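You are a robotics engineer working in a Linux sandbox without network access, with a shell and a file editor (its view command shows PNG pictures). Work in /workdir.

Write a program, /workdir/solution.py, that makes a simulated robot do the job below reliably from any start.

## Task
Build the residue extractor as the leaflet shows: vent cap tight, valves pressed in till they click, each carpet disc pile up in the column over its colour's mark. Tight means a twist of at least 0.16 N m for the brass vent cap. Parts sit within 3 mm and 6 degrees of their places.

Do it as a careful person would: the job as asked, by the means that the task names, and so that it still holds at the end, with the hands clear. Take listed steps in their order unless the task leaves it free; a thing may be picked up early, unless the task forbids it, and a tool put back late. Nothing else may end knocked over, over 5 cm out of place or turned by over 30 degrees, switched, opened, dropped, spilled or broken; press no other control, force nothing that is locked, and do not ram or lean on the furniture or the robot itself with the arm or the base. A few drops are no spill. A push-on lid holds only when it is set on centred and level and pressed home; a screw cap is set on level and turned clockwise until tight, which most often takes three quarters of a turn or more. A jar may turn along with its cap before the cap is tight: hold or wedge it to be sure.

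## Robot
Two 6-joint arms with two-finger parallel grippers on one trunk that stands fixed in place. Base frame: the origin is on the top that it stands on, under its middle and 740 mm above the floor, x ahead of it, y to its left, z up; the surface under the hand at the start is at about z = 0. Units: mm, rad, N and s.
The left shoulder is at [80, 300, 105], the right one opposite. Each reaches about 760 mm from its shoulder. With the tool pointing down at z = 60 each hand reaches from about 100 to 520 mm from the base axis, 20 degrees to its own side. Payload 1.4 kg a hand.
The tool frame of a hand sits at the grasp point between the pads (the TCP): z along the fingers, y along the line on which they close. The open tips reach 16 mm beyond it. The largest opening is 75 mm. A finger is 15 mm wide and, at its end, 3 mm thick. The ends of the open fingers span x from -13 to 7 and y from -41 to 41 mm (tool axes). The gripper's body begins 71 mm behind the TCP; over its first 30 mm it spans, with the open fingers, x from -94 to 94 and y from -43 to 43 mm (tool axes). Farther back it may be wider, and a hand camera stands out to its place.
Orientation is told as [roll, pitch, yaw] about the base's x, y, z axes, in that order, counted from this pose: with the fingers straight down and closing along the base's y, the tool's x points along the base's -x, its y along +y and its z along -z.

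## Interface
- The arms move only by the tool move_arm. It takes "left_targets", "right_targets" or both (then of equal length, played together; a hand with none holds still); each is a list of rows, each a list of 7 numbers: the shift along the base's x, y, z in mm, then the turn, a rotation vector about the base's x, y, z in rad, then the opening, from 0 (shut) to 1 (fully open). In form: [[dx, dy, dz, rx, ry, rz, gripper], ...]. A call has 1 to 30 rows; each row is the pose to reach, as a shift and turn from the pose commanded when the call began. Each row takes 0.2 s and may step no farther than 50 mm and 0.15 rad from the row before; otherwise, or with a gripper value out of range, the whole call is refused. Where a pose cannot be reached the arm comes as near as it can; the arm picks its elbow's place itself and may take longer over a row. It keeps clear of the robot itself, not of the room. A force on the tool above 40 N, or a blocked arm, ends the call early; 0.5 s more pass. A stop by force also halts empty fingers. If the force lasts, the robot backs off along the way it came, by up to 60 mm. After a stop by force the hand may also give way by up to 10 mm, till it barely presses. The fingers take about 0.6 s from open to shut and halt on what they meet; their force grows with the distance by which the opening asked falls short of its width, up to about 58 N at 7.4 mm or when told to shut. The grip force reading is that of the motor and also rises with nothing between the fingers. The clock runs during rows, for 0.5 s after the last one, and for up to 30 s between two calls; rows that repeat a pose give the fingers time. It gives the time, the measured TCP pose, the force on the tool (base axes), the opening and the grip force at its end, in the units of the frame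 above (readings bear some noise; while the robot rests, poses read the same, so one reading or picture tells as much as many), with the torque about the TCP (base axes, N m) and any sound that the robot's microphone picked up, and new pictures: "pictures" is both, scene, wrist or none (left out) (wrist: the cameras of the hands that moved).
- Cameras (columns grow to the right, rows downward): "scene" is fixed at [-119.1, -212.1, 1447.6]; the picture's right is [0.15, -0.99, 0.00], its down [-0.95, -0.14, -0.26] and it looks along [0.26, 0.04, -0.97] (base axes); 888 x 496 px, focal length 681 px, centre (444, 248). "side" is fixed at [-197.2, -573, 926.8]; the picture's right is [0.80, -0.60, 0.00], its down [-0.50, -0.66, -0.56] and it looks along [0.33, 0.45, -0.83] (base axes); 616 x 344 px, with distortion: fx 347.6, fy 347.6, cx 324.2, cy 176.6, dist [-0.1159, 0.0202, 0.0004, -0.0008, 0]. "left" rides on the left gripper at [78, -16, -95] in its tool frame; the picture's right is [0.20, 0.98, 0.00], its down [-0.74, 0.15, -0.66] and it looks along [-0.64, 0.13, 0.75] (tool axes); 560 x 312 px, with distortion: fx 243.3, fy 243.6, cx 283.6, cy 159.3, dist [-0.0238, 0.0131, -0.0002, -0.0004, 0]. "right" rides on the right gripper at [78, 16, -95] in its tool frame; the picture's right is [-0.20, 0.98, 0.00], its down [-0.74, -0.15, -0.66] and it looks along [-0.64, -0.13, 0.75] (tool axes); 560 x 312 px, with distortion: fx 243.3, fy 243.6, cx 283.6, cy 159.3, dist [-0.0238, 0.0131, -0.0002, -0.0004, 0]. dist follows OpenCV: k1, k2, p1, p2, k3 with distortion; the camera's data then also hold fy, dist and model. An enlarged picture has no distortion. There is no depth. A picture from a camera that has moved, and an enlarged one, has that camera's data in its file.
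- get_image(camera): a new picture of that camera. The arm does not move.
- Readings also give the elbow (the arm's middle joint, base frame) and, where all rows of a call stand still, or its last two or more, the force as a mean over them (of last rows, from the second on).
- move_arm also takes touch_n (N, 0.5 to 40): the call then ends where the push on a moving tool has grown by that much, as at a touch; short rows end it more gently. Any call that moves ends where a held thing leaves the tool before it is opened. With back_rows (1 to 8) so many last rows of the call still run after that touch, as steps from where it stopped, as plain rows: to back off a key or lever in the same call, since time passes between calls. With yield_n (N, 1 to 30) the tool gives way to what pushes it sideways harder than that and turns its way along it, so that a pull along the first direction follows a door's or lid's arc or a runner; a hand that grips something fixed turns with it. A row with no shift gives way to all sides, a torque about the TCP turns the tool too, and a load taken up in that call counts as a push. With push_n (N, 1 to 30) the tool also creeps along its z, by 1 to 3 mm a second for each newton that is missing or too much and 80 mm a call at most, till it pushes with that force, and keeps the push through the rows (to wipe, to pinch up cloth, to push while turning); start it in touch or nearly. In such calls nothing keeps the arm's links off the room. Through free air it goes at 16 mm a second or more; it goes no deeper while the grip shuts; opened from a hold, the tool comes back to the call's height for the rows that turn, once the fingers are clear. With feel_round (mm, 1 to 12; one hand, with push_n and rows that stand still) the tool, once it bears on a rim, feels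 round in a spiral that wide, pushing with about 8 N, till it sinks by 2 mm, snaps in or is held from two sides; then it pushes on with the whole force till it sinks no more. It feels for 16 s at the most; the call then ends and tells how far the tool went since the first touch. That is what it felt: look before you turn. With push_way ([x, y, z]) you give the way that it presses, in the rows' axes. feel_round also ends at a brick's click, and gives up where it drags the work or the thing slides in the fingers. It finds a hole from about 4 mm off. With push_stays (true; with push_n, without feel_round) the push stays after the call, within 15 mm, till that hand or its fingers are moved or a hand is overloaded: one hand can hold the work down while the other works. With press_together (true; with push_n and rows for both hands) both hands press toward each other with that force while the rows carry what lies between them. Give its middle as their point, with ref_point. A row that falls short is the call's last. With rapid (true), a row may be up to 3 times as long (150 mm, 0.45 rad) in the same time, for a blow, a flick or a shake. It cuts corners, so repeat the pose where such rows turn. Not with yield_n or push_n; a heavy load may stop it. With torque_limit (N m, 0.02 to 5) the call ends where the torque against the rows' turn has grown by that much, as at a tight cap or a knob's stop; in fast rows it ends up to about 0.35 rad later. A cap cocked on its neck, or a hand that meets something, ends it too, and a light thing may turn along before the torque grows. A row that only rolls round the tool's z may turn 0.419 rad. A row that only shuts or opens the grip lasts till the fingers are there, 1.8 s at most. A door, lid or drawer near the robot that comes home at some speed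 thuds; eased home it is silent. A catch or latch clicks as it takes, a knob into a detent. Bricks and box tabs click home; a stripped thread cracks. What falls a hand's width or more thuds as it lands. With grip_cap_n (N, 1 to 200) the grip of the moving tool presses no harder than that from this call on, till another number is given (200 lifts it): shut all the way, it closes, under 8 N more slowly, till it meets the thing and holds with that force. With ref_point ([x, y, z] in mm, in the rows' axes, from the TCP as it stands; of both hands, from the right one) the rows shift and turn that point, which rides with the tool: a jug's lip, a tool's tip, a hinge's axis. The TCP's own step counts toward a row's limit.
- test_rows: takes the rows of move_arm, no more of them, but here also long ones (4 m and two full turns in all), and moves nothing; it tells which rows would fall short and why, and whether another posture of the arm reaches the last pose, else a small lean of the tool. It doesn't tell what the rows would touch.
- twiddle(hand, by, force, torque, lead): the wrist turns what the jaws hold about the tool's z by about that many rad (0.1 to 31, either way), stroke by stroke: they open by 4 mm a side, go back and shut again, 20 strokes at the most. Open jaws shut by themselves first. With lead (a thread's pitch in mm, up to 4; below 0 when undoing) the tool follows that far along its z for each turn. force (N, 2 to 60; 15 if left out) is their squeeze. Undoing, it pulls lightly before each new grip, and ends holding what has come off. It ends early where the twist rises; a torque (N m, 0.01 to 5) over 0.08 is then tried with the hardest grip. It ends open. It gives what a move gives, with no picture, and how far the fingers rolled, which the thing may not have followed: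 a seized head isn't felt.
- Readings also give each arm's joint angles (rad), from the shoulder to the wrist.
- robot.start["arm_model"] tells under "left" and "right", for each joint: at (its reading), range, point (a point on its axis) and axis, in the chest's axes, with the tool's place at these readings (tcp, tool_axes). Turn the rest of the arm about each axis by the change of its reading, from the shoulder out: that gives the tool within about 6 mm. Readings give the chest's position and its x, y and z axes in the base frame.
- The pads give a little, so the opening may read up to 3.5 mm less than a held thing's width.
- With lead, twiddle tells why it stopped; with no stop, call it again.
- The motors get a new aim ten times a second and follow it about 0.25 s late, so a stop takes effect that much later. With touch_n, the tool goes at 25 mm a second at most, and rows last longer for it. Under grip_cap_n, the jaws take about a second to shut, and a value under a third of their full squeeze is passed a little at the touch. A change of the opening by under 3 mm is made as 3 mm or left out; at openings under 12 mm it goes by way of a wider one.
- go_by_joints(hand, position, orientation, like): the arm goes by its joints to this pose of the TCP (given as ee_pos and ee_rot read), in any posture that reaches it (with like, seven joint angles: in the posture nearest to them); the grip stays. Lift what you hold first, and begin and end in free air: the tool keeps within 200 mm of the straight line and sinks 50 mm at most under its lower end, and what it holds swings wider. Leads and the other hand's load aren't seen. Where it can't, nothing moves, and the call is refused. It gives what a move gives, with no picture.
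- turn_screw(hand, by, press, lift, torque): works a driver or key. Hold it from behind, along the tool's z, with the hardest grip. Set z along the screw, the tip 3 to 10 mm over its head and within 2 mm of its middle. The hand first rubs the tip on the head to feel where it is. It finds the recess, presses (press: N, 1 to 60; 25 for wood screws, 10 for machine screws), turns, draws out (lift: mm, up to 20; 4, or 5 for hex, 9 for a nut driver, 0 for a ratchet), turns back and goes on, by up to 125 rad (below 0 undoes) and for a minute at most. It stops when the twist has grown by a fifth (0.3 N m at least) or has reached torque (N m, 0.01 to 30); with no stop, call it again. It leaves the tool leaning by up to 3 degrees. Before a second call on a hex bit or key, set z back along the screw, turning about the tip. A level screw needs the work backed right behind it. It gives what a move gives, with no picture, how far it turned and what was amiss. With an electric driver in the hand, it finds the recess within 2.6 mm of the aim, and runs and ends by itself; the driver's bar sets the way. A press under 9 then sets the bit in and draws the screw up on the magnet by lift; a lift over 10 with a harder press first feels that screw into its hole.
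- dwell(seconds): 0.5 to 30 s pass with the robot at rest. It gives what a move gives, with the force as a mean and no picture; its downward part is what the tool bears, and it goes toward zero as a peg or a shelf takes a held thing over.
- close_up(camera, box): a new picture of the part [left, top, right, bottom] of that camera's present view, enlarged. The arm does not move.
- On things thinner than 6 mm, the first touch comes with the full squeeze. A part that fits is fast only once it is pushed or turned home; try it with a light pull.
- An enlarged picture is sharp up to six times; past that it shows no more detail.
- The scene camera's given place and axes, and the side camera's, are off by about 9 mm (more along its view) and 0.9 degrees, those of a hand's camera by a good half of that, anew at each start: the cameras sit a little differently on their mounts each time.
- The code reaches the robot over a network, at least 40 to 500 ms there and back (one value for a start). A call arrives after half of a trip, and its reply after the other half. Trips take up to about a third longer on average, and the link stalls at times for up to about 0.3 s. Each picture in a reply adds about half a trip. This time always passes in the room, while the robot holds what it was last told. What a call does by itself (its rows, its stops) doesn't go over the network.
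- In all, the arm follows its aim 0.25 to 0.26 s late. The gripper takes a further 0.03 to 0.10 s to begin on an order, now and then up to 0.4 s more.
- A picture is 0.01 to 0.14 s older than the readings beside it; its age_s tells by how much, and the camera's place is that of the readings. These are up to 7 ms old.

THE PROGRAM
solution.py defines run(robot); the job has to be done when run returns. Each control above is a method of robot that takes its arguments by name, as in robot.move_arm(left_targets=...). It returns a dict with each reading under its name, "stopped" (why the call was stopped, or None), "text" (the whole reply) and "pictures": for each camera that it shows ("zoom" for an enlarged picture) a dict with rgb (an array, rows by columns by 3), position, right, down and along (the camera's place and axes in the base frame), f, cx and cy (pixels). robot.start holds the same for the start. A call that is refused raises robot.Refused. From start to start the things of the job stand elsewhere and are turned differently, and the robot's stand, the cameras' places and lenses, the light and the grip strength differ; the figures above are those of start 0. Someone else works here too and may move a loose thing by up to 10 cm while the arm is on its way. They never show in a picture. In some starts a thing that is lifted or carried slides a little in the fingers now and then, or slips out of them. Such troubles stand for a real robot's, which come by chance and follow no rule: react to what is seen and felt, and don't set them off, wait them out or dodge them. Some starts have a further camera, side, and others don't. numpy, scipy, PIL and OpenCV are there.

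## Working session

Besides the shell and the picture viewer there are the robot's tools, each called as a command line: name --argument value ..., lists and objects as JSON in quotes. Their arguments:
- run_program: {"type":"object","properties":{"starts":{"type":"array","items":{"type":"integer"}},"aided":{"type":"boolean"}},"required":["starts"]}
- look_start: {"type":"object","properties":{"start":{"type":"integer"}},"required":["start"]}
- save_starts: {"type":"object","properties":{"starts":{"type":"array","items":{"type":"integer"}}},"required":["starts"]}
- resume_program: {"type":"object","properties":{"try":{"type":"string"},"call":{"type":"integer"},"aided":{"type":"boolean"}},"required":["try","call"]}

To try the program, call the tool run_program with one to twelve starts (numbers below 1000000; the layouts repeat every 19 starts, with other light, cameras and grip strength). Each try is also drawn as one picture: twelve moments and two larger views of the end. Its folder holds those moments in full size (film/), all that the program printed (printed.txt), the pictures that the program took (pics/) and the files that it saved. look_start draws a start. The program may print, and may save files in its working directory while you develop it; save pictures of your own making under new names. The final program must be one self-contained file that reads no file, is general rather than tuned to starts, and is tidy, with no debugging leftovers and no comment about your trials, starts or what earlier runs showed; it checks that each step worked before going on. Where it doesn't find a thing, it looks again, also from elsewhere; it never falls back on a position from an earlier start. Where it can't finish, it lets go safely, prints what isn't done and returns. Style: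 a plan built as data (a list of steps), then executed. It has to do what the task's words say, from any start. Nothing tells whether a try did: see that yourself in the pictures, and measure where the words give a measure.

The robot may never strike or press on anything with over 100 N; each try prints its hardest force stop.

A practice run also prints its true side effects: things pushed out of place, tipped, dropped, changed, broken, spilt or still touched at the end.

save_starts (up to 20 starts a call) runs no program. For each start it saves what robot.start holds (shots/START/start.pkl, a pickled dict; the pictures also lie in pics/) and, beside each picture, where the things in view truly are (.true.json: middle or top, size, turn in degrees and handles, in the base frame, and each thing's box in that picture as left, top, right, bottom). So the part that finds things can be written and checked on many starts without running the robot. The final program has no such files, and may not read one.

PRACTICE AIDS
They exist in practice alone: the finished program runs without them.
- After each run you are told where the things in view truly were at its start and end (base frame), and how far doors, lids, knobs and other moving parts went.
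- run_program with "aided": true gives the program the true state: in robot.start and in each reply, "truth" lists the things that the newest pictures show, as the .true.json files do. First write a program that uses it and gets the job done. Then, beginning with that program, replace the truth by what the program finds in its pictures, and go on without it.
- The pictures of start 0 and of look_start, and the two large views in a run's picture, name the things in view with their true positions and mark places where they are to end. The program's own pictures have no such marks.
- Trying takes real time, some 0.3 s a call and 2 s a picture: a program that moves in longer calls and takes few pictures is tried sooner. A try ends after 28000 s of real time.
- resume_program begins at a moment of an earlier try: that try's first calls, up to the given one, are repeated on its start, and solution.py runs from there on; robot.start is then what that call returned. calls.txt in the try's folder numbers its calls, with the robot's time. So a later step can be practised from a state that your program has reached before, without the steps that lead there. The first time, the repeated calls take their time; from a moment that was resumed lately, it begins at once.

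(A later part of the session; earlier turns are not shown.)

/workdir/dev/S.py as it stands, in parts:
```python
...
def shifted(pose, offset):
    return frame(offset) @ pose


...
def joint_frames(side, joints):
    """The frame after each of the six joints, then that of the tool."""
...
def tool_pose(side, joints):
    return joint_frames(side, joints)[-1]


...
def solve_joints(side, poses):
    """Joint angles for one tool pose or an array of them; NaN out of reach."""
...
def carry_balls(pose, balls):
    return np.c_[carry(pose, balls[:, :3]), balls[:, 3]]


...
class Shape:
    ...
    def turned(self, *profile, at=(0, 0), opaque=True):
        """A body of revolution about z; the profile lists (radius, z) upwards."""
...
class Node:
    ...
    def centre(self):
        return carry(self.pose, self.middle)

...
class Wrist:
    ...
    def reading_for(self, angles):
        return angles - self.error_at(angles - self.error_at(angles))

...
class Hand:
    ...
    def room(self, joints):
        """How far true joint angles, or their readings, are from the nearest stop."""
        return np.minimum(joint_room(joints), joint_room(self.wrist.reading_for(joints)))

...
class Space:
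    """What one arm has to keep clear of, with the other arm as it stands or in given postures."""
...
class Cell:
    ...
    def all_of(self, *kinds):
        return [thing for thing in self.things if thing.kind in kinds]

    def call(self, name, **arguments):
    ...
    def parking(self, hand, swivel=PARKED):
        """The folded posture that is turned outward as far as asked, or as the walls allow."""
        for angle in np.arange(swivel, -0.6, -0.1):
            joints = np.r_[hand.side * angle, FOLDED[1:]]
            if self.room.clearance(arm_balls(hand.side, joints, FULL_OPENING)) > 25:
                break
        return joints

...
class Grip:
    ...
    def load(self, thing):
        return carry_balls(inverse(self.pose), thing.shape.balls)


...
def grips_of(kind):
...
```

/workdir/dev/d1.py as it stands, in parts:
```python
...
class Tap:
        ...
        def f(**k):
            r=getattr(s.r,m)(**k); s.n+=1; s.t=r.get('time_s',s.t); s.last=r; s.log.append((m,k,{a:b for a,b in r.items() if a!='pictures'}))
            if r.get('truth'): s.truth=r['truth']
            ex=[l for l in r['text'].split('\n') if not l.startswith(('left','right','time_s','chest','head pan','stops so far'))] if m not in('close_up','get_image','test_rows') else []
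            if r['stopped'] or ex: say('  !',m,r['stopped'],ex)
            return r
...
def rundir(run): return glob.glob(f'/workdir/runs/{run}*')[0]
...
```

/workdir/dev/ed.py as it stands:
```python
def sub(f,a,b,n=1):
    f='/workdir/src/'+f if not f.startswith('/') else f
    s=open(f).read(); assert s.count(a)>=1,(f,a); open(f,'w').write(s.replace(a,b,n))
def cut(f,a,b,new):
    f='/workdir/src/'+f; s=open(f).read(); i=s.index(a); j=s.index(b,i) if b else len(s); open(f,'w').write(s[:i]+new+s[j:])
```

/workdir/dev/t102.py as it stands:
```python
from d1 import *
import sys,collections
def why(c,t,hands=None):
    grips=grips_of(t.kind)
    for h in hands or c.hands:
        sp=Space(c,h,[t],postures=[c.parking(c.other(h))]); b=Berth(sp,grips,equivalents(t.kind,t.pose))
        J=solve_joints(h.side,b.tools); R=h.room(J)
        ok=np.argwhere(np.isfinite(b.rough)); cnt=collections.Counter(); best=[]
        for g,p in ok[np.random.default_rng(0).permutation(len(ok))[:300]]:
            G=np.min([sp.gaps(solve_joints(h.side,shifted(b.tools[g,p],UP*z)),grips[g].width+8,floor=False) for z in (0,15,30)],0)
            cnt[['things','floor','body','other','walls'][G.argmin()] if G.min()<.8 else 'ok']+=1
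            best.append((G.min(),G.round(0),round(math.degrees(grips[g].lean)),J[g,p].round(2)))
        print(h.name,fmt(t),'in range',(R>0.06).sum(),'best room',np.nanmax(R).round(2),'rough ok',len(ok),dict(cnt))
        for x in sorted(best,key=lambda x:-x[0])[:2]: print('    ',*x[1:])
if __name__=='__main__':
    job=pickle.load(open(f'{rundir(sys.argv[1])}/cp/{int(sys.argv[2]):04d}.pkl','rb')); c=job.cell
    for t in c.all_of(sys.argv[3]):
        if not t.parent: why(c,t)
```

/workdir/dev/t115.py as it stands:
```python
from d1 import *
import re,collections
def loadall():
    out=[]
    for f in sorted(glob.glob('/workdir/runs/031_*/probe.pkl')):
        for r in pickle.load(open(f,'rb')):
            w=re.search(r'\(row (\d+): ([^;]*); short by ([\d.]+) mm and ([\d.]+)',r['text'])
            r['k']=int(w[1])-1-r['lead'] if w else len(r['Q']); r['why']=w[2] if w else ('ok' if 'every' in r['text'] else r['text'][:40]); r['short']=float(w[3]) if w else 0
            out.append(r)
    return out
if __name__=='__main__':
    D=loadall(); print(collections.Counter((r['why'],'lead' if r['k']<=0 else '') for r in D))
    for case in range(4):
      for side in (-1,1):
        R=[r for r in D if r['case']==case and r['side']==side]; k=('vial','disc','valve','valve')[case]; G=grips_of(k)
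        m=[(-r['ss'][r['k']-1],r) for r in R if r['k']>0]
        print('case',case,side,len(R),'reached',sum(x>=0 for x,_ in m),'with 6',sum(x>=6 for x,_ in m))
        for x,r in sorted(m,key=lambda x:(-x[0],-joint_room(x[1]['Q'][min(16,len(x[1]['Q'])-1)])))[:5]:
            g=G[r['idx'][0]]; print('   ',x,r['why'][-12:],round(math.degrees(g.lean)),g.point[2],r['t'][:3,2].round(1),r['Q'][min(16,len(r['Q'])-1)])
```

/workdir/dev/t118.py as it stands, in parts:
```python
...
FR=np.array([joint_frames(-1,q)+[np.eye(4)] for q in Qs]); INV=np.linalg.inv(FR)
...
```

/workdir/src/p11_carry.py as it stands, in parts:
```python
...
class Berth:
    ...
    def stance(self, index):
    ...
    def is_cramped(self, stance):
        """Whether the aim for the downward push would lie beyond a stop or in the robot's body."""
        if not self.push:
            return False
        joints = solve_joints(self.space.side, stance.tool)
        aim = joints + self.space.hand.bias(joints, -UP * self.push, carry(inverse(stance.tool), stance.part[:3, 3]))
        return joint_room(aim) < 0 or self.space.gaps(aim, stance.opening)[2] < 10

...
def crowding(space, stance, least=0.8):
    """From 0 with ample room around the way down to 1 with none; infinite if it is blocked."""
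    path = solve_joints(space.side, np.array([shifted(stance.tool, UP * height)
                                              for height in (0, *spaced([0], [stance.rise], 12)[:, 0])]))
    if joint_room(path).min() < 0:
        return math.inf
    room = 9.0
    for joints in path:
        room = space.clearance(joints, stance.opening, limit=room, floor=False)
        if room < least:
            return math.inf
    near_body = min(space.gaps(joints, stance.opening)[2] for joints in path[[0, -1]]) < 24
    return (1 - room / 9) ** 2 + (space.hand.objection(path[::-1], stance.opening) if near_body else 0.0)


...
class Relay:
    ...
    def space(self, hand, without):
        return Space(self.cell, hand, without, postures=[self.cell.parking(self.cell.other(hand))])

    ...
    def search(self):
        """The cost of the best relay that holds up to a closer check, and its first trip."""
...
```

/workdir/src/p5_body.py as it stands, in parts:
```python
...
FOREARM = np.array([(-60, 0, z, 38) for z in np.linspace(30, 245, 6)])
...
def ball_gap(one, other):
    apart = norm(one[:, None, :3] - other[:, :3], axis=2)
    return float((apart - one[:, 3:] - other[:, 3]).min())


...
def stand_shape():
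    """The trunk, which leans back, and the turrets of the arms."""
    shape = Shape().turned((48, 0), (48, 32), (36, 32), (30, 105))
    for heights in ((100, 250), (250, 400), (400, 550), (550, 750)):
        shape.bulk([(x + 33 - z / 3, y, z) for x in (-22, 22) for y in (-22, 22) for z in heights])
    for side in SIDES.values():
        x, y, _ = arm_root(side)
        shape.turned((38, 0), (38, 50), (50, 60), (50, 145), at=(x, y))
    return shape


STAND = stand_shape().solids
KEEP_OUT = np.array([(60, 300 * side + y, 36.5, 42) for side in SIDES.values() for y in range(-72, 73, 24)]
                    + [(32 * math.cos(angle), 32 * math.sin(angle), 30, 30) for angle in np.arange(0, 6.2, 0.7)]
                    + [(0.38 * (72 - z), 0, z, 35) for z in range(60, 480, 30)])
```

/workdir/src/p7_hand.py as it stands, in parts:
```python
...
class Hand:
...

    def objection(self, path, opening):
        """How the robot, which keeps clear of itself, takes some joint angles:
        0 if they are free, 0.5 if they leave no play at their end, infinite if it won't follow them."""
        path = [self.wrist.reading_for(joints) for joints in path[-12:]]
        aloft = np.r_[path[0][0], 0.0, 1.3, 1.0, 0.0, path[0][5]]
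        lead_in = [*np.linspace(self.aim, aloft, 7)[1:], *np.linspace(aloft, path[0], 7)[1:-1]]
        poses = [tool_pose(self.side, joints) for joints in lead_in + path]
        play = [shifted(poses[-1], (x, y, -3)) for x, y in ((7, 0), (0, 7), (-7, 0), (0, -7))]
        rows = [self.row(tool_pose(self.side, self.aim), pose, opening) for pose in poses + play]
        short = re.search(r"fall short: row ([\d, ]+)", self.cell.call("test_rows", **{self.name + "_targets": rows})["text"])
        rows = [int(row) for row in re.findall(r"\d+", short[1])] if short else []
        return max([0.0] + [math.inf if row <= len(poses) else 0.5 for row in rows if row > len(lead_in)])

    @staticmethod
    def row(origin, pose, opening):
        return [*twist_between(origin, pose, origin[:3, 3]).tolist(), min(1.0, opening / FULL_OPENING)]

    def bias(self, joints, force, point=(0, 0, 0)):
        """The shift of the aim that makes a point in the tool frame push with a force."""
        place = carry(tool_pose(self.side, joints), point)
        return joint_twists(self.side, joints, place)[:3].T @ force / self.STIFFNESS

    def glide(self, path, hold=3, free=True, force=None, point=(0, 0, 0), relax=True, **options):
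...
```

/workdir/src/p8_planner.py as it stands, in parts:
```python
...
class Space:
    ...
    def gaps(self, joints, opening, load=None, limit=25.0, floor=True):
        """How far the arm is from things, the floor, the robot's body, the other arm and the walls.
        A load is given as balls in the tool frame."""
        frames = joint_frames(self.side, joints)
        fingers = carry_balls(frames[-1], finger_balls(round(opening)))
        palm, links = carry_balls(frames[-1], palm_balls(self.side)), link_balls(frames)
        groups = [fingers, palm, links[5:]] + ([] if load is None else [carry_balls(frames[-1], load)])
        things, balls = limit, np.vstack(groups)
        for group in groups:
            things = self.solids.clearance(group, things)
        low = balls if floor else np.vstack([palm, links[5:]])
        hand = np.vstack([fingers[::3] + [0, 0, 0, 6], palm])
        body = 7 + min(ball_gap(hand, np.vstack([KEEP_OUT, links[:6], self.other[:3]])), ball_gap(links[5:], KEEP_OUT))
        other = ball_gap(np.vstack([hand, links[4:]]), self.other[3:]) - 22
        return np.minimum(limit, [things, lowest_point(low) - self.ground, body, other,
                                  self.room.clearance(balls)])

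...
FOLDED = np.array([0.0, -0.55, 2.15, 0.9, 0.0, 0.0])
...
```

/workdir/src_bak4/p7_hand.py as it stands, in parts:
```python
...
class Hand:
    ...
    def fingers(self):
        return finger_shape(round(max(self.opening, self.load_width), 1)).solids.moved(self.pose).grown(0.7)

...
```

```bash
cd /workdir/src; cat p10_scout.py p14_plan.py
```

```text
# ----------------------------------------------------------- finding the things

STOCK = {"base": 1, "leaflet": 1, "rack": 1, "lid": 1, "plate": 1, "strip": 1,
         "cap": 1, "valve": 4, "column": 4, "disc": 4, "vial": 4}
SURE_MERIT = 0.48


def around(point):
    """Points over a place, which a camera has to see to look at it."""
    return point + np.array([(0, 0, 25), (14, 0, 10), (-14, 0, 10), (0, 14, 10), (0, -14, 10)])


@dataclass
class Sighting:
    """A resting pose with its sigmas, and the fit that began there (seen: in the camera's frame)."""
    merit: float
    kind: str
    start: np.ndarray
    sigmas: list
    camera: Node
    seen: np.ndarray
    fit: Fit

    @property
    def pose(self):
        return self.camera.pose @ self.seen


class Scout:
    """Searches the table, first with the fixed cameras and then with those of the hands."""

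    def __init__(self, cell):
        self.cell, self.leads, self.lost, self.looks = cell, [], [], np.zeros(len(SPOTS))
        self.unsettled = True

    def missing(self, small=None):
        return [kind for kind, count in STOCK.items()
                if sum(not thing.suspect for thing in self.cell.all_of(kind)) < count
                and small in (None, kind in RESTING_TILTS)]

    def is_taken(self, shape, pose):
        """Whether a shape at this pose would stand inside something else."""
        balls = carry_balls(pose, shape.balls)
        balls[:, :3] = (balls[:, :3] + carry(pose, shape.middle)) / 2
        return Solids.join([STAND] + [thing.solids for thing in self.cell.things]).clearance(balls) < -1.5

    def footing(self, kind, pose, eye):
        """A resting pose, raised onto any flat thing that lies under it, and its sigmas."""
        shape = SHAPES[kind]
        if kind not in RESTING_TILTS:
            return pose, [5, 5, 0.15, 0.002, 0.002, 0.05]
        centre = carry(pose, shape.middle)
        flats = Solids.join([thing.solids for thing in self.cell.all_of("plate", "strip", "foot")])
        probe = np.array([[*centre[:2], 1.0, 0]])
        if flats.clearance(probe + [0, 0, 3, 0]) < 0:
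            pose = shifted(pose, (eye - centre) * SLAB / (eye - centre)[2])
        if flats.clearance(probe) < (14 if abs(pose[2, 2]) > 0.9 else shape.radius):
            return pose, [4, 4, 3.5, 0.22, 0.22, 0.15]
        return pose, [4, 4, 0.25, 0.015, 0.015, 0.1]

    def sightings(self, view, kinds, spots):
        """What shows of these kinds of things near the spots."""
        blockers, found = self.cell.blockers(view, slack=10.0), []
        pixels, depths = view.project(spots + UP * 15)
        spots = spots[view.inside(pixels, -10) & (depths > 50) & (depths < view.focal / 0.3)]
        clear = spots[~blockers.hide(spots + UP * 24, view.eye)]
        for kind in kinds if len(clear) else ():
            shape, tried = SHAPES[kind], []
            near = busy_spots(view, clear, kind) if kind in RESTING_TILTS else spots
            for pose in likely_poses(view, kind, near) if len(near) else ():
                pose, sigmas = self.footing(kind, pose, view.eye)
                if (len(tried) >= 12 or any(np.abs(carry(pose - past, np.eye(3) * 20)).max() < 4 for past in tried)
                        or self.is_taken(shape, pose) or not has_its_colours(view, shape, pose, blockers)):
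                    continue
                tried.append(pose)
                prior = np.diag(np.square(np.add(sigmas, [0, 0, 0.04 * shape.radius, 0.01, 0.01, 0])))
                fit = fit_shape(view, shape, pose, prior, blockers, 1 if kind in RESTING_TILTS else 3)
                whole = Trace(view, shape, fit.pose, NOTHING, cropped=False)
                merit = fit.merit * min(1.0, 0.3 + fit.count / max(len(whole), 40))
                if merit > 0.33 and has_its_colours(view, shape, fit.pose, blockers):
                    seen = inverse(view.camera.pose) @ fit.pose
                    found.append(Sighting(merit, kind, pose, sigmas, view.camera, seen, fit))
        return found

    def adopt(self, sightings, least=SURE_MERIT):
        """Takes the best sightings for what is missing, and keeps the weaker ones as leads."""
        cell, adopted = self.cell, []
        for sighting in sorted(sightings, key=lambda s: (s.kind in ("strip", "vial"), -s.merit)):
            kind, shape = sighting.kind, SHAPES[sighting.kind]
            if self.is_taken(shape, sighting.pose) or self.is_taken(shape, sighting.start):
                continue
            if sighting.merit < least or kind not in self.missing():
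                self.leads.append((sighting.merit, kind, carry(sighting.pose, shape.middle)))
                continue
            sigmas = [30, 30, *sighting.sigmas[2:]]
            thing = next((thing for thing in self.lost if thing.kind == kind), None)
            if thing:
                self.lost.remove(thing)
                thing.put(sighting.start, sigmas)
            else:
                thing = Thing(cell.filter, kind, sighting.start, sigmas)
            fit = replace(sighting.fit, twist=twist_between(thing.pose, sighting.pose, thing.centre))
            cell.filter.absorb(thing, sighting.camera, shape, fit)
            thing.sights = [sighting.camera.pose[:3, 3] - thing.centre]
            cell.things.append(thing)
            adopted.append(thing)
            if len(cell.all_of(kind)) > STOCK[kind]:
                cell.things.remove(next(other for other in cell.all_of(kind) if other.suspect))
        return adopted

    def forget(self, thing):
        """Gives up where a thing was thought to be; the search for it begins there."""
        self.cell.things.remove(thing)
        self.lost.append(thing)
        thing.misses, thing.visits, thing.pile, self.unsettled = 0, 0, None, True
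        self.looks[norm(SPOTS[:, :2] - thing.centre[:2], axis=1) < 130] = 0

    def doubt(self, point, reach):
        """Marks the loose things around a mishap for another look."""
        self.unsettled = True
        for thing in self.cell.all_of(*HOLDS):
            if not thing.parent and norm(thing.points[:, :2] - point[:2], axis=1).min() < reach:
                thing.sights, thing.visits = thing.sights[-1:], 0

    def overview(self, view):
        """Looks for the large things in a view, and for how far the bare table goes."""
        cell = self.cell
        cell.take_bearings(view)
        self.adopt(self.sightings(view, self.missing(small=False), SPOTS), 0.42)
        if np.trace(cell.filter.relation(cell.things[0], view.camera, view.eye)[1][3:, 3:]) < 0.025 ** 2:
            cell.room.widen(bare_table(view, cell.blockers(view, slack=15.0)))

    def sweep(self, name, wanted=True):
        """Searches the wanted spots that a camera has in sight, tile by tile."""
        cell, view = self.cell, self.cell.picture(name)
        self.overview(view)
        kinds, found = self.missing(small=True), []
        pixels, depths = view.project(SPOTS + UP * 20)
        todo = np.flatnonzero(wanted & view.inside(pixels, 8) & (depths > 60) & (depths < view.focal / 0.3))
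        todo = todo[~cell.blockers(view, slack=20.0).hide(SPOTS[todo] + UP * 24, view.eye)]
        while kinds and len(todo):
            first = todo[np.argmin(pixels[todo] @ [0.3, 1])]
            scale = view.focal / depths[first]
            tile = view.size / np.clip(1.5 / scale, 1, 5)
            margin = min(36 * scale, tile[1] / 4)
            band = todo[np.abs(pixels[todo, 1] - pixels[first, 1] - tile[1] / 2 + margin) <= tile[1] / 2 - margin + 1]
            corner = np.array([max(pixels[band, 0].min(), pixels[first, 0] - tile[0] + 2 * margin), pixels[first, 1]])
            corner = np.clip(corner - margin, 0, view.size - tile)
            inner = (np.clip(np.abs(pixels[todo] - corner - tile / 2) - tile / 2 + margin - 1, 0, None) == 0)
            inner |= np.abs(pixels[todo] - view.size / 2) > view.size / 2 - margin
            done = (inner & (np.abs(pixels[todo] - corner - tile / 2) < tile / 2)).all(1) | (todo == first)
            found += self.sightings(cell.picture(name, np.r_[corner, corner + tile]), kinds, SPOTS[todo[done]])
            self.looks[todo[done]] += 1
            todo = todo[~done]
        self.adopt(found)

    def confirm(self, name, thing, least=0.42):
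        """Checks a thing in an enlarged picture; if it isn't there, searches the place afresh."""
        cell = self.cell
        view = cell.zoom(name, thing.points, 14)
        seen = cell.observe(view, thing, least if thing.kind in HOLDS else 0.0)
        if seen and (not thing.small or has_its_colours(view, thing.shape, thing.pose, cell.blockers(view, [thing]))):
            self.note_pile(view, thing)
            cell.room.widen([thing.centre], 35 if thing.small else 0)
            return
        if thing.small and cell.share_in_sight(view, thing) < 0.55:
            return
        thing.misses += 1
        if thing.kind in HOLDS or thing.misses > 1:
            self.forget(thing)
            if thing.small:
                self.examine(name, thing.centre)
            else:
                self.overview(cell.picture(name))

    def examine(self, name, point, reach=35.0):
        """Takes a close look at one place for any small part that is missing."""
        view = self.cell.zoom(name, np.array([point * [1, 1, 0], point * [1, 1, 0] + UP * 50]), reach)
        spots = SPOTS[norm(SPOTS[:, :2] - point[:2], axis=1) < reach]
        for thing in self.adopt(self.sightings(view, self.missing(small=True), spots), 0.42):
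            self.note_pile(view, thing)
        self.leads = [lead for lead in self.leads if norm(lead[2][:2] - point[:2]) > 25]

    def note_pile(self, view, thing):
        if thing.kind == "disc":
            top, flank, _ = patch_colours(view, thing.shape, thing.pose, self.cell.blockers(view, [thing]))
            thing.pile = next((pile for pile in (top, thing.pile, flank) if pile is not None), None)

    def inspect(self, hand):
        """Checks whatever is still in doubt and lies in good sight of a hand's camera."""
        cell, view = self.cell, self.cell.picture(hand.name)
        cell.find_fingers(hand, view)
        if not cell.take_bearings(view):
            return
        for thing in sorted(cell.things, key=lambda thing: norm(thing.centre - view.eye)):
            sight = view.eye - thing.centre
            news = all(angle_between(sight, past) > 0.3 or norm(past) > 560 for past in thing.sights)
            if (news and not thing.confirmed and thing.kind != "foot" and norm(sight) < min(520, 1.8 * sight[2])
                    and cell.share_in_sight(view, thing) > 0.85):
                self.confirm(hand.name, thing)

    def recheck(self, hand, thing):
        """Looks whether a part that a hand hovers over, and its neighbours, are still in place."""
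        cell, view, place = self.cell, self.cell.picture(hand.name), thing.centre
        seen = cell.take_bearings(view)
        self.confirm(hand.name, thing, SURE_MERIT)
        for other in cell.all_of(*HOLDS):
            if (other not in (thing, *seen) and not other.parent and norm(other.centre - place) < 170
                    and cell.share_in_sight(view, other) > 0.9 and not cell.observe(view, other)):
                self.confirm(hand.name, other)
        if thing not in cell.things:
            self.sweep(hand.name, norm(SPOTS - place, axis=1) < 130)

    def read_marks(self):
        """The names of the colours that are marked on the base, station by station."""
        cell, sights = self.cell, []
        for _ in range(4):
            base = cell.all_of("base")[0]
            marks = carry(base.pose, [(x, -53, DECK) for x in STATIONS])
            hand = self.visit(marks.mean(0), sights)
            view = cell.zoom(hand.name if hand else "scene", marks, 30)
            cell.observe(view, base)
            colours = patch_colours(view, base.shape, base.pose, cell.blockers(view, [base]))[:4]
            names = name_piles(colours)
            if sum(colour is not None and tint_of(colour) == name for colour, name in zip(colours, names)) >= 3:
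                return names
            sights.append(view.eye - marks.mean(0))
        raise Trouble("the colour marks could not be read")

    def visit(self, point, sights=()):
        """Brings the nearer hand that can see a point from a new side to it, and returns that hand."""
        def preference(joints, ways):
            return from_above(joints, ways) + sum(3.0 * (ways @ unit(sight) > 0.92) for sight in sights)

        for hand in sorted(self.cell.hands, key=lambda hand: norm(arm_root(hand.side) - point)):
            self.cell.park(self.cell.other(hand))
            if self.cell.face(hand, around(point), preference):
                self.inspect(hand)
                return hand
        return None

    def survey(self):
        """Finds all the things, and calibrates the arms and cameras by looking at them."""
        cell = self.cell
        for name in cell.fixed:
            self.overview(cell.lenses[name])
        for swivels in ((0.9, 1.3), (-0.3, -0.25)):
            if self.missing():
                for hand, swivel in zip(cell.hands, swivels):
                    cell.park(hand, swivel)
                self.sweep("scene", self.looks == 0)
        for hand, swivel in itertools.product(cell.hands, (0, -0.7, 0.3)):
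            if {"base", "leaflet"} & set(self.missing()):
                cell.park(cell.other(hand))
                cell.travel(hand, np.array([hand.side * swivel, -0.55, 1.75, 1.45, 0, 0]), ceiling=PARTS_HEIGHT)
                self.overview(cell.picture(hand.name))
        if "base" in self.missing():
            raise Trouble("the extractor's base was not found")
        middle = cell.all_of("base")[0].centre
        for hand in cell.hands:
            cell.park(cell.other(hand))
            for roll in (0.0, -0.9, 0.9):
                if cell.face(hand, around(middle),
                             lambda joints, ways: from_above(joints, ways) + np.abs(joints[:, 5] - roll)):
                    self.inspect(hand)
            cell.find_fingers(hand, cell.zoom(hand.name, carry(hand.pose, [[0, 45, 15], [0, -45, 15], [0, 0, -20]])))
        self.complete()

    def wanted(self):
        return set(self.missing()) & {"base", *HOLDS}

    def complete(self, rounds=20):
        """Goes on looking till every part is found and confirmed."""
        cell, visits = self.cell, []
        if self.lost and self.wanted():
            for hand in cell.hands:
                cell.park(hand)
            self.sweep("scene")
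        for _ in range(rounds):
            wanted, unsure = self.wanted(), [thing for thing in cell.all_of(*HOLDS) if not thing.confirmed]
            places = [(thing.centre, thing.sights) for thing in unsure]
            places += [(point, []) for _, kind, point in sorted(self.leads, key=lambda lead: -lead[0])
                       if kind in wanted][:1]
            places += [(thing.centre, []) for thing in self.lost if thing.kind in wanted]
            places = [place for place in places if sum(norm(place[0] - past) < 30 for past, _ in visits) < 2]
            if not places and not wanted:
                break
            point, sights = places[0] if places else (self.least_searched(), [])
            hand = self.visit(point, sights + [sight for past, sight in visits if norm(past - point) < 30])
            visits.append((point, hand.camera.pose[:3, 3] - point if hand else UP))
            for thing in unsure:
                thing.visits += norm(thing.centre - point) < 15
            if hand:
                self.search_around(hand, point)
            self.leads = [lead for lead in self.leads if norm(lead[2] - point) > 30]
            self.looks[norm(SPOTS - point, axis=1) < 100] += 0.5
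        else:
            for thing in cell.things:
                thing.visits = -math.inf if thing.suspect else thing.visits
        self.unsettled = False

    def search_around(self, hand, point):
        """Searches what a hand's camera sees of the table around a point, a lead there first."""
        for _, kind, lead in self.leads:
            if kind in self.missing(small=True) and norm(lead - point) < 60:
                self.examine(hand.name, lead)
                break
        if self.wanted():
            self.sweep(hand.name, norm(SPOTS - point, axis=1) < 260)

    def least_searched(self):
        """The place among the known things around which the least has been searched."""
        known = np.array([thing.centre for thing in self.cell.all_of("base", *HOLDS) + self.lost])
        apart = norm(SPOTS[:, None, :2] - known[:, :2], axis=2).min(1)
        free = Solids.join([STAND] + [thing.solids for thing in self.cell.all_of("base", "leaflet")])
        worth = 0.15 ** self.looks * np.exp(-(apart / 170) ** 2) * (free.heights(SPOTS + UP * 5).max(0).min(0) > 5)
        near = norm(SPOTS[::3, None] - SPOTS, axis=2) < 70
        return SPOTS[::3][np.argmax(worth[::3] * (near @ worth))] + UP * 15
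# ------------------------------------------------------------------- the job

MOST_TROUBLES, MOST_TRIES = 40, 12


@dataclass(frozen=True)
class Step:
    """A skill of the fitter, to be used on a seat till it is filled or, for fastening, fast."""
    title: str
    skill: object
    seat: Seat

    def is_done(self, fitter):
        return self.seat in (fitter.filled if self.skill is Fitter.install else fitter.fastened)


def make_plan(marks):
    """The leaflet's steps in their order, for the colours that are marked at the stations."""
    cap = Seat("cap", None, STUB, 9, (5, 13))
    rack = Seat("rack", None, (0, 0, TANK_RIM), TANK_RIM - DECK + 1, (70, 74.5))
    vials = [Seat("vial", rack, (x, 0, RACK_RIM), 15, (19, 24)) for x in STATIONS]
    lid = Seat("lid", None, (0, 0, TANK_RIM), LID_LIP + 1, (5, 10))
    valves = [Seat("valve", lid, (x, 0, PORT_TOP), VALVE_SPIGOT, (1.5, 13), snaps=True) for x in STATIONS]
    columns = [Seat("column", valve, (0, 0, VALVE_TOP), 13, (11.5, 16.5)) for valve in valves]
    discs = [Seat("disc", column, (0, 0, CUP_RIM), 3.5, (5.5, 12), pile=mark) for column, mark in zip(columns, marks)]
    plan = [Step("set the vent cap on", Fitter.install, cap), Step("screw the vent cap tight", Fitter.screw_tight, cap),
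            Step("put the rack into the tank", Fitter.install, rack)]
    plan += [Step(f"put vial {n} into the rack", Fitter.install, vial) for n, vial in enumerate(vials, 1)]
    plan += [Step("put the lid on", Fitter.install, lid)]
    for n, valve in enumerate(valves, 1):
        plan += [Step(f"set valve {n} into its port", Fitter.install, valve),
                 Step(f"press valve {n} in till it clicks", Fitter.press_home, valve)]
    plan += [Step(f"put column {n} into its valve", Fitter.install, column) for n, column in enumerate(columns, 1)]
    return plan + [Step(f"put the {disc.pile} disc into its column", Fitter.install, disc) for disc in discs]


class Job:
    """Works through the plan, and after any trouble tidies up, looks again and goes on."""

    def __init__(self, robot):
        self.cell = Cell(robot)
        self.scout = Scout(self.cell)
        self.fitter = Fitter(self.scout)
        self.plan, self.tries, self.troubles, self.untidy = [], {}, 0, 0

    def open_steps(self):
        return [step for step in self.plan if not step.is_done(self.fitter)]

    def advance(self):
        """Does the next thing that is due, and tells whether there is any sense in going on."""
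        if self.untidy:
            self.fitter.porter.recover(self.untidy - 1)
            self.untidy = 0
        if not self.plan:
            self.scout.survey()
            self.plan = make_plan(self.scout.read_marks())
        self.fitter.audit()
        if self.scout.unsettled:
            self.scout.complete()
        step = next(iter(self.open_steps()), None)
        self.tries[step] = self.tries.get(step, 0) + 1
        if step is None or self.tries[step] > MOST_TRIES:
            return False
        step.skill(self.fitter, step.seat)
        return True

    def work(self):
        while self.troubles < MOST_TROUBLES:
            try:
                if not self.advance():
                    break
            except Trouble as trouble:
                print("Trouble:", trouble)
                self.troubles, self.untidy = self.troubles + 1, self.untidy + 1

    def finish(self):
        """Empties the hands, parks the arms and says what is left undone."""
        for failures in range(5):
            with suppress(Trouble):
                self.fitter.porter.recover(failures)
                break
        left = [step.title for step in self.open_steps()] if self.plan else ["the whole job"]
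        print("Not done: " + "; ".join(left) if left else "The extractor is built.")


def run(robot):
    job = Job(robot)
    try:
        job.work()
    finally:
        job.finish()
```

```bash
cd /workdir/dev; python - <<'E'
from ed import sub, cut
cut('p5_body.py','KEEP_OUT = ',None,'''KEEP_OUT = np.vstack([np.linspace((60, y - 70, 43, 31), (60, y + 70, 43, 31), 11) for y in (-300, 300)]
                     + [(60, -300, 105, 33), (60, 300, 105, 33), (1, 0, 34, 41)]
                     + [np.linspace((12, 0, 75, 9), (-140, 0, 475, 20), 21)])
JAW_HULL = np.array([(-1, 35, 9, 19), (0, 47, -34, 19), (-2, 54, -65, 22), (-32, 38, -28, 24), (-49, 26, -64, 49),
                     (-85, 55, -64, 20), (-44, 0, -135, 37), (-86, 0, -103, 23), (-44, 0, -166, 43)], float)
TURRET_HULL, WRIST_HULL = np.array([(25.0, 0, 0, 32)]), np.array([(-76.0, 0, 69, 38)])
UPPER_HULL = np.linspace((11, 0, 30, 28), (-36, 0, 255, 28), 12)


def body_gap(side, frames, shoulder):
    """How far an arm is from where the robot stops it, to keep clear of its body and the other shoulder."""
    hand = np.vstack([JAW_HULL, JAW_HULL[:6] * [1, -1, 1, 1], (80, -19 * side, -114, 28)])
    moving = np.vstack([carry_balls(frames[-1], hand), carry_balls(frames[3], WRIST_HULL)])
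    body = np.vstack([KEEP_OUT, carry_balls(frames[0], TURRET_HULL), carry_balls(frames[1], UPPER_HULL),
                      shoulder - [0, 0, 0, 12]])
    return min(ball_gap(moving, body), ball_gap(carry_balls(frames[2], FOREARM), KEEP_OUT) - 4) - 2
''')
sub('p5_body.py','shape.turned((38, 0), (38, 50), (50, 60), (50, 145), at=(x, y))','shape.turned((34, 0), (34, 60), (45, 75), (45, 145), at=(x, y))')
sub('p8_planner.py','''        hand = np.vstack([fingers[::3] + [0, 0, 0, 6], palm])
        body = 7 + min(ball_gap(hand, np.vstack([KEEP_OUT, links[:6], self.other[:3]])), ball_gap(links[5:], KEEP_OUT))
        other = ball_gap(np.vstack([hand, links[4:]]), self.other[3:]) - 22
''','''        body = body_gap(self.side, frames, self.other[:3])
        other = ball_gap(np.vstack([fingers[::3] + [0, 0, 0, 6], palm, links[4:]]), self.other[3:]) - 22
''')
cut('p7_hand.py','    def objection(self','    @staticmethod\n    def row','''    def objection(self, path, opening):
        """How the robot, which keeps clear of itself, takes some joint angles: 0 if they are free,
        infinite if it won't follow them, 0.5 if they leave no play at their end or it cannot tell."""
        path = [self.wrist.reading_for(joints) for joints in path[-12:]]
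        aloft = np.r_[np.clip(path[0][0], -0.9, 0.9), 0.0, 1.3, 1.0, 0.0, path[0][5]]
        lead_in = [*np.linspace(self.aim, aloft, 7)[1:], *np.linspace(aloft, path[0], 7)[1:-1]]
        poses = [tool_pose(self.side, joints) for joints in lead_in + path]
        play = [shifted(poses[-1], (x, y, -3)) for x, y in ((7, 0), (0, 7), (-7, 0), (0, -7))]
        rows = [self.row(tool_pose(self.side, self.aim), pose, opening) for pose in poses + play]
        answer = self.cell.call("test_rows", **{self.name + "_targets": rows})["text"]
        short = re.search(r"\\(row (\\d+): ([^;]*)", answer)
        if not short:
            return 0.0
        return math.inf if len(lead_in) < int(short[1]) <= len(poses) and "other arm" not in short[2] else 0.5

''')
sub('p11_carry.py','self.space.gaps(aim, stance.opening)[2] < 10','self.space.gaps(aim, stance.opening)[2] < 4')
sub('p11_carry.py','for joints in path[[0, -1]]) < 24','for joints in path[[0, -1]]) < 16')
E
python build.py; cat > t121.py <<'E'
from t118 import *
sh=np.array([[0,900,0,1.]])
g=np.array([body_gap(-1,list(f[:7]),sh) for f in FR])
print(np.percentile(g[B],[0,1,5,25,50,75,95,99,100]).round(1),np.percentile(g[~B],[0,1,5]).round(1))
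for q in (FOLDED,[0,0.433,1.337,1.368,0,0],[0,-.55,1.75,1.45,0,0],[1.3,*FOLDED[1:]],[0.3,*FOLDED[1:]]): print(body_gap(-1,joint_frames(-1,q),sh))
E
python t121.py; for a in "030_start270 639 vial" "030_start282 1039 disc" "030_start280 1161 valve" "030_start283 932 valve"; do python t102.py $a; done
```

```text
[-24.2 -11.4  -6.6  -3.5  -1.9  -0.1   2.7   5.3   9.9] [-13.  -10.6  -4.4]
59.23593388655733
131.42816368305913
77.32620079513151
59.235933886557376
59.235933886557376
left vial@[132,-295,28] in range 338 best room 1.17 rough ok 101 {'other': 28, 'body': 73}
     [-6.  5. -8. -0. 25.] 64 [-1.28  0.74  1.44  0.01  0.72  0.43]
     [ 7.  5. -2. -8. 25.] 64 [-1.24  0.9   1.1   0.41  0.94  0.73]
right vial@[132,-295,28] in range 1432 best room 0.46 rough ok 555 {'body': 247, 'things': 44, 'walls': 9}
     [-0. 25. -7. 25. 25.] 16 [-0.12 -0.3   2.44  1.28 -0.04  0.14]
     [-0. 25. -8. 25. 25.] 16 [-0.26 -0.32  2.45  1.28 -0.07  0.25]
left disc@[123,-378,6] in range 214 best room 1.08 rough ok 2 {'body': 2}
     [-26.   3. -46. -28.  25.] 52 [-1.46  1.14  0.71  0.39  0.09  0.07]
     [-37.   3. -53. -23.  25.] 52 [-1.51  1.15  0.68  0.42 -0.16 -0.13]
right disc@[123,-378,6] in range 1459 best room 0.53 rough ok 840 {'body': 251, 'things': 44, 'ok': 4, 'walls': 1}
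     [14.  6. 11. 25. 25.] 40 [-0.67  0.36  2.23  1.25  0.09 -0.11]
     [16.  3.  9. 25. 25.] 44 [-0.67  0.41  2.2   1.3   0.1  -0.11]
left disc@[164,-579,6] in range 0 best room -1.0 rough ok 0 {}
right disc@[164,-579,6] in range 1114 best room 0.88 rough ok 758 {'things': 16, 'ok': 284}
     [25. 25. 25. 25. 25.] 20 [-1.54  0.26  2.04  0.92 -0.34  1.33]
     [25. 25. 25. 25. 25.] 16 [-1.35  0.55  1.62  1.22 -0.12  0.46]
left valve@[133,-216,10] in range 151 best room 1.11 rough ok 18 {'body': 16, 'other': 2}
     [16. 25. -1. 19. 25.] 88 [-1.33  0.98  0.82  1.13  0.16 -0.8 ]
     [16. 25. -3. 25. 25.] 80 [-1.36  0.83  1.08  0.92  0.04 -0.85]
right valve@[133,-216,10] in range 382 best room 0.48 rough ok 134 {'body': 115, 'things': 19}
     [ 4. 25.  0. 25. 25.] 104 [ 0.46 -0.12  2.47  1.14 -0.06  1.02]
     [11. 25. -0. 25. 25.] 96 [ 0.58 -0.2   2.49  1.14  0.02  1.14]
left valve@[38,-127,10] in range 158 best room 1.05 rough ok 29 {'other': 10, 'things': 15, 'body': 4}
     [-2. 25.  1.  5. 25.] 88 [-1.51  0.72  1.27  1.07  0.25 -0.13]
     [-3. 25.  5.  6. 25.] 88 [-1.51  0.7   1.3   1.06  0.25 -0.13]
right valve@[38,-127,10] in range 180 best room 0.67 rough ok 64 {'body': 30, 'things': 33, 'ok': 1}
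     [ 5. 25.  6. 25. 25.] 96 [ 1.48 -0.14  2.39  0.87 -0.28 -0.25]
     [ 1. 25.  9. 25. 25.] 96 [ 1.49 -0.12  2.37  0.86 -0.28 -0.25]
```

```bash
cd /workdir/dev; cat > t122.py <<'E'
from t115 import *
D=loadall()
for case,(run,cp,k) in enumerate((('030_start270',639,'vial'),('030_start282',1039,'disc'),('030_start280',1161,'valve'),('030_start283',932,'valve'))):
    c=pickle.load(open(f'{rundir(run)}/cp/{cp:04d}.pkl','rb')).cell; h=c.hands[1]
    t=min((t for t in c.all_of(k) if not t.parent),key=lambda t:t.centre[0]); G=grips_of(k)
    sp=Space(c,h,[t],postures=[c.parking(c.other(h))])
    R=[r for r in D if r['case']==case and r['side']==-1 and r['k']>0]
    R.sort(key=lambda r:r['ss'][r['k']-1])
    print('case',case)
    for r in R[:7]:
        g=G[r['idx'][0]]; Q=[solve_joints(-1,shifted(r['t'],UP*z)) for z in (0,10,20,30)]
        print('  play',-r['ss'][r['k']-1],r['why'][-8:],'lean',round(math.degrees(g.lean)),g.point[2],Q[0].round(2),'room',[h.room(q).round(2) for q in Q[::3]],'things',[round(sp.gaps(q,g.width+8)[0]) for q in Q],'body',[round(sp.gaps(q,g.width+8)[2]) for q in Q])
E
python t122.py
```

```text
case 0
  play 15 ok lean 40 50 [-0.15  0.16  2.29  1.39 -0.07  0.08] room [np.float64(0.14), np.float64(0.01)] things [-18, -18, -18, -13] body [10, 11, 5, 0]
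  play 15 ok lean 48 45 [-0.16  0.31  2.27  1.4  -0.08  0.07] room [np.float64(0.14), np.float64(0.01)] things [-31, -22, -18, -18] body [10, 11, 6, 0]
  play 15 ok lean 40 45 [-0.15  0.17  2.29  1.37 -0.07  0.08] room [np.float64(0.16), np.float64(0.03)] things [-18, -18, -18, -18] body [9, 11, 8, 2]
  play 15 ok lean 48 45 [-0.16  0.32  2.25  1.41 -0.07  0.07] room [np.float64(0.13), np.float64(0.0)] things [-30, -21, -19, -19] body [14, 15, 8, 3]
  play 15 ok lean 40 50 [-0.15  0.15  2.3   1.38 -0.07  0.08] room [np.float64(0.15), np.float64(0.02)] things [-18, -18, -18, -14] body [7, 10, 3, -2]
  play 12 t's body lean 40 45 [-0.15  0.17  2.31  1.36 -0.07  0.08] room [np.float64(0.17), np.float64(0.04)] things [-18, -18, -18, -18] body [6, 9, 6, 0]
  play 12 t's body lean 40 30 [-0.15  0.21  2.34  1.29 -0.07  0.08] room [np.float64(0.24), np.float64(0.11)] things [-25, -19, -18, -18] body [3, 6, 7, 10]
case 1
  play 15 ok lean 36 11.5 [-0.68  0.26  2.27  1.24  0.09 -0.13] room [np.float64(0.27), np.float64(0.14)] things [16, 22, 25, 25] body [4, 6, 8, 8]
  play 15 ok lean 36 11.5 [-0.83  0.27  2.25  1.25  0.03 -0.04] room [np.float64(0.26), np.float64(0.13)] things [14, 21, 25, 25] body [4, 1, -1, -1]
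  play 12 t's body lean 24 7 [-0.28 -0.08  2.5   1.08  0.21 -0.5 ] room [np.float64(0.43), np.float64(0.28)] things [-3, 7, 9, 15] body [3, 5, 3, 3]
  play 9 t's body lean 24 10 [-0.28 -0.09  2.5   1.09  0.21 -0.51] room [np.float64(0.42), np.float64(0.27)] things [-2, 8, 9, 15] body [4, 3, 1, 1]
  play 9 t's body lean 24 7 [-0.28 -0.08  2.51  1.07  0.21 -0.51] room [np.float64(0.44), np.float64(0.29)] things [-5, 5, 9, 14] body [3, 4, 2, 1]
  play 9 t's body lean 32 7 [-0.98  0.23  2.29  1.19 -0.04  0.06] room [np.float64(0.32), np.float64(0.19)] things [8, 15, 22, 25] body [3, -2, -6, -7]
  play 9 t's body lean 32 7 [-0.98  0.23  2.3   1.18 -0.04  0.06] room [np.float64(0.33), np.float64(0.2)] things [7, 14, 21, 25] body [2, -3, -7, -9]
case 2
  play 9 t's body lean 120 15 [ 0.11 -0.01  2.51  1.07 -0.3   0.58] room [np.float64(0.44), np.float64(0.29)] things [-26, -19, -19, -17] body [7, 3, 0, -1]
  play 6 t's body lean 120 23 [ 0.12 -0.04  2.52  1.08 -0.31  0.6 ] room [np.float64(0.43), np.float64(0.28)] things [-26, -19, -20, -21] body [3, -1, -4, -4]
  play 6 t's body lean 120 23 [-0.05 -0.12  2.61  1.02 -0.45  0.34] room [np.float64(0.44), np.float64(0.33)] things [-22, -22, -18, -17] body [5, -2, -8, -12]
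  play 6 t's body lean 112 23 [ 0.35 -0.01  2.45  1.15 -0.14  0.91] room [np.float64(0.37), np.float64(0.22)] things [-10, -10, -10, -4] body [4, 1, 0, 1]
  play 6 t's body lean 120 23 [ 0.26  0.1   2.42  1.16 -0.2   0.82] room [np.float64(0.35), np.float64(0.21)] things [-25, -21, -24, -24] body [4, 2, 0, 1]
  play 3 t's body lean 120 27 [ 0.14 -0.05  2.53  1.07 -0.32  0.61] room [np.float64(0.44), np.float64(0.28)] things [-26, -20, -25, -23] body [1, -3, -6, -7]
  play 3 t's body lean 104 23 [ 0.46 -0.12  2.47  1.14 -0.06  1.02] room [np.float64(0.37), np.float64(0.23)] things [4, 4, 4, 4] body [4, 1, 0, 0]
case 3
  play 15 ok lean 96 23 [ 1.48 -0.14  2.39  0.87 -0.28 -0.25] room [np.float64(0.67), np.float64(0.53)] things [5, 5, 7, 9] body [6, 6, 8, 11]
  play 15 ok lean 96 27 [ 1.49 -0.12  2.37  0.86 -0.28 -0.25] room [np.float64(0.67), np.float64(0.54)] things [1, 1, 5, 5] body [9, 10, 11, 14]
  play 9 t's body lean 96 23 [ 1.71 -0.2   2.41  0.83 -0.   -0.05] room [np.float64(0.64), np.float64(0.56)] things [-3, 0, 3, 7] body [6, 7, 8, 11]
  play -3 t's body lean 96 23 [ 1.71 -0.2   2.43  0.82 -0.   -0.05] room [np.float64(0.63), np.float64(0.58)] things [-4, -1, 3, 6] body [3, 5, 6, 8]
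  play -15 t's body lean 104 27 [ 1.45 -0.27  2.48  0.77 -0.31 -0.24] room [np.float64(0.57), np.float64(0.63)] things [9, 9, 9, 9] body [-7, -5, -1, 0]
  play -21 t's body lean 104 23 [ 1.45 -0.28  2.49  0.78 -0.32 -0.25] room [np.float64(0.56), np.float64(0.62)] things [6, 6, 6, 6] body [-11, -8, -4, -3]
  play -30 t's body lean 104 31 [ 1.7  -0.32  2.51  0.71 -0.01 -0.05] room [np.float64(0.54), np.float64(0.64)] things [6, 11, 11, 11] body [-6, -4, -1, 3]
```

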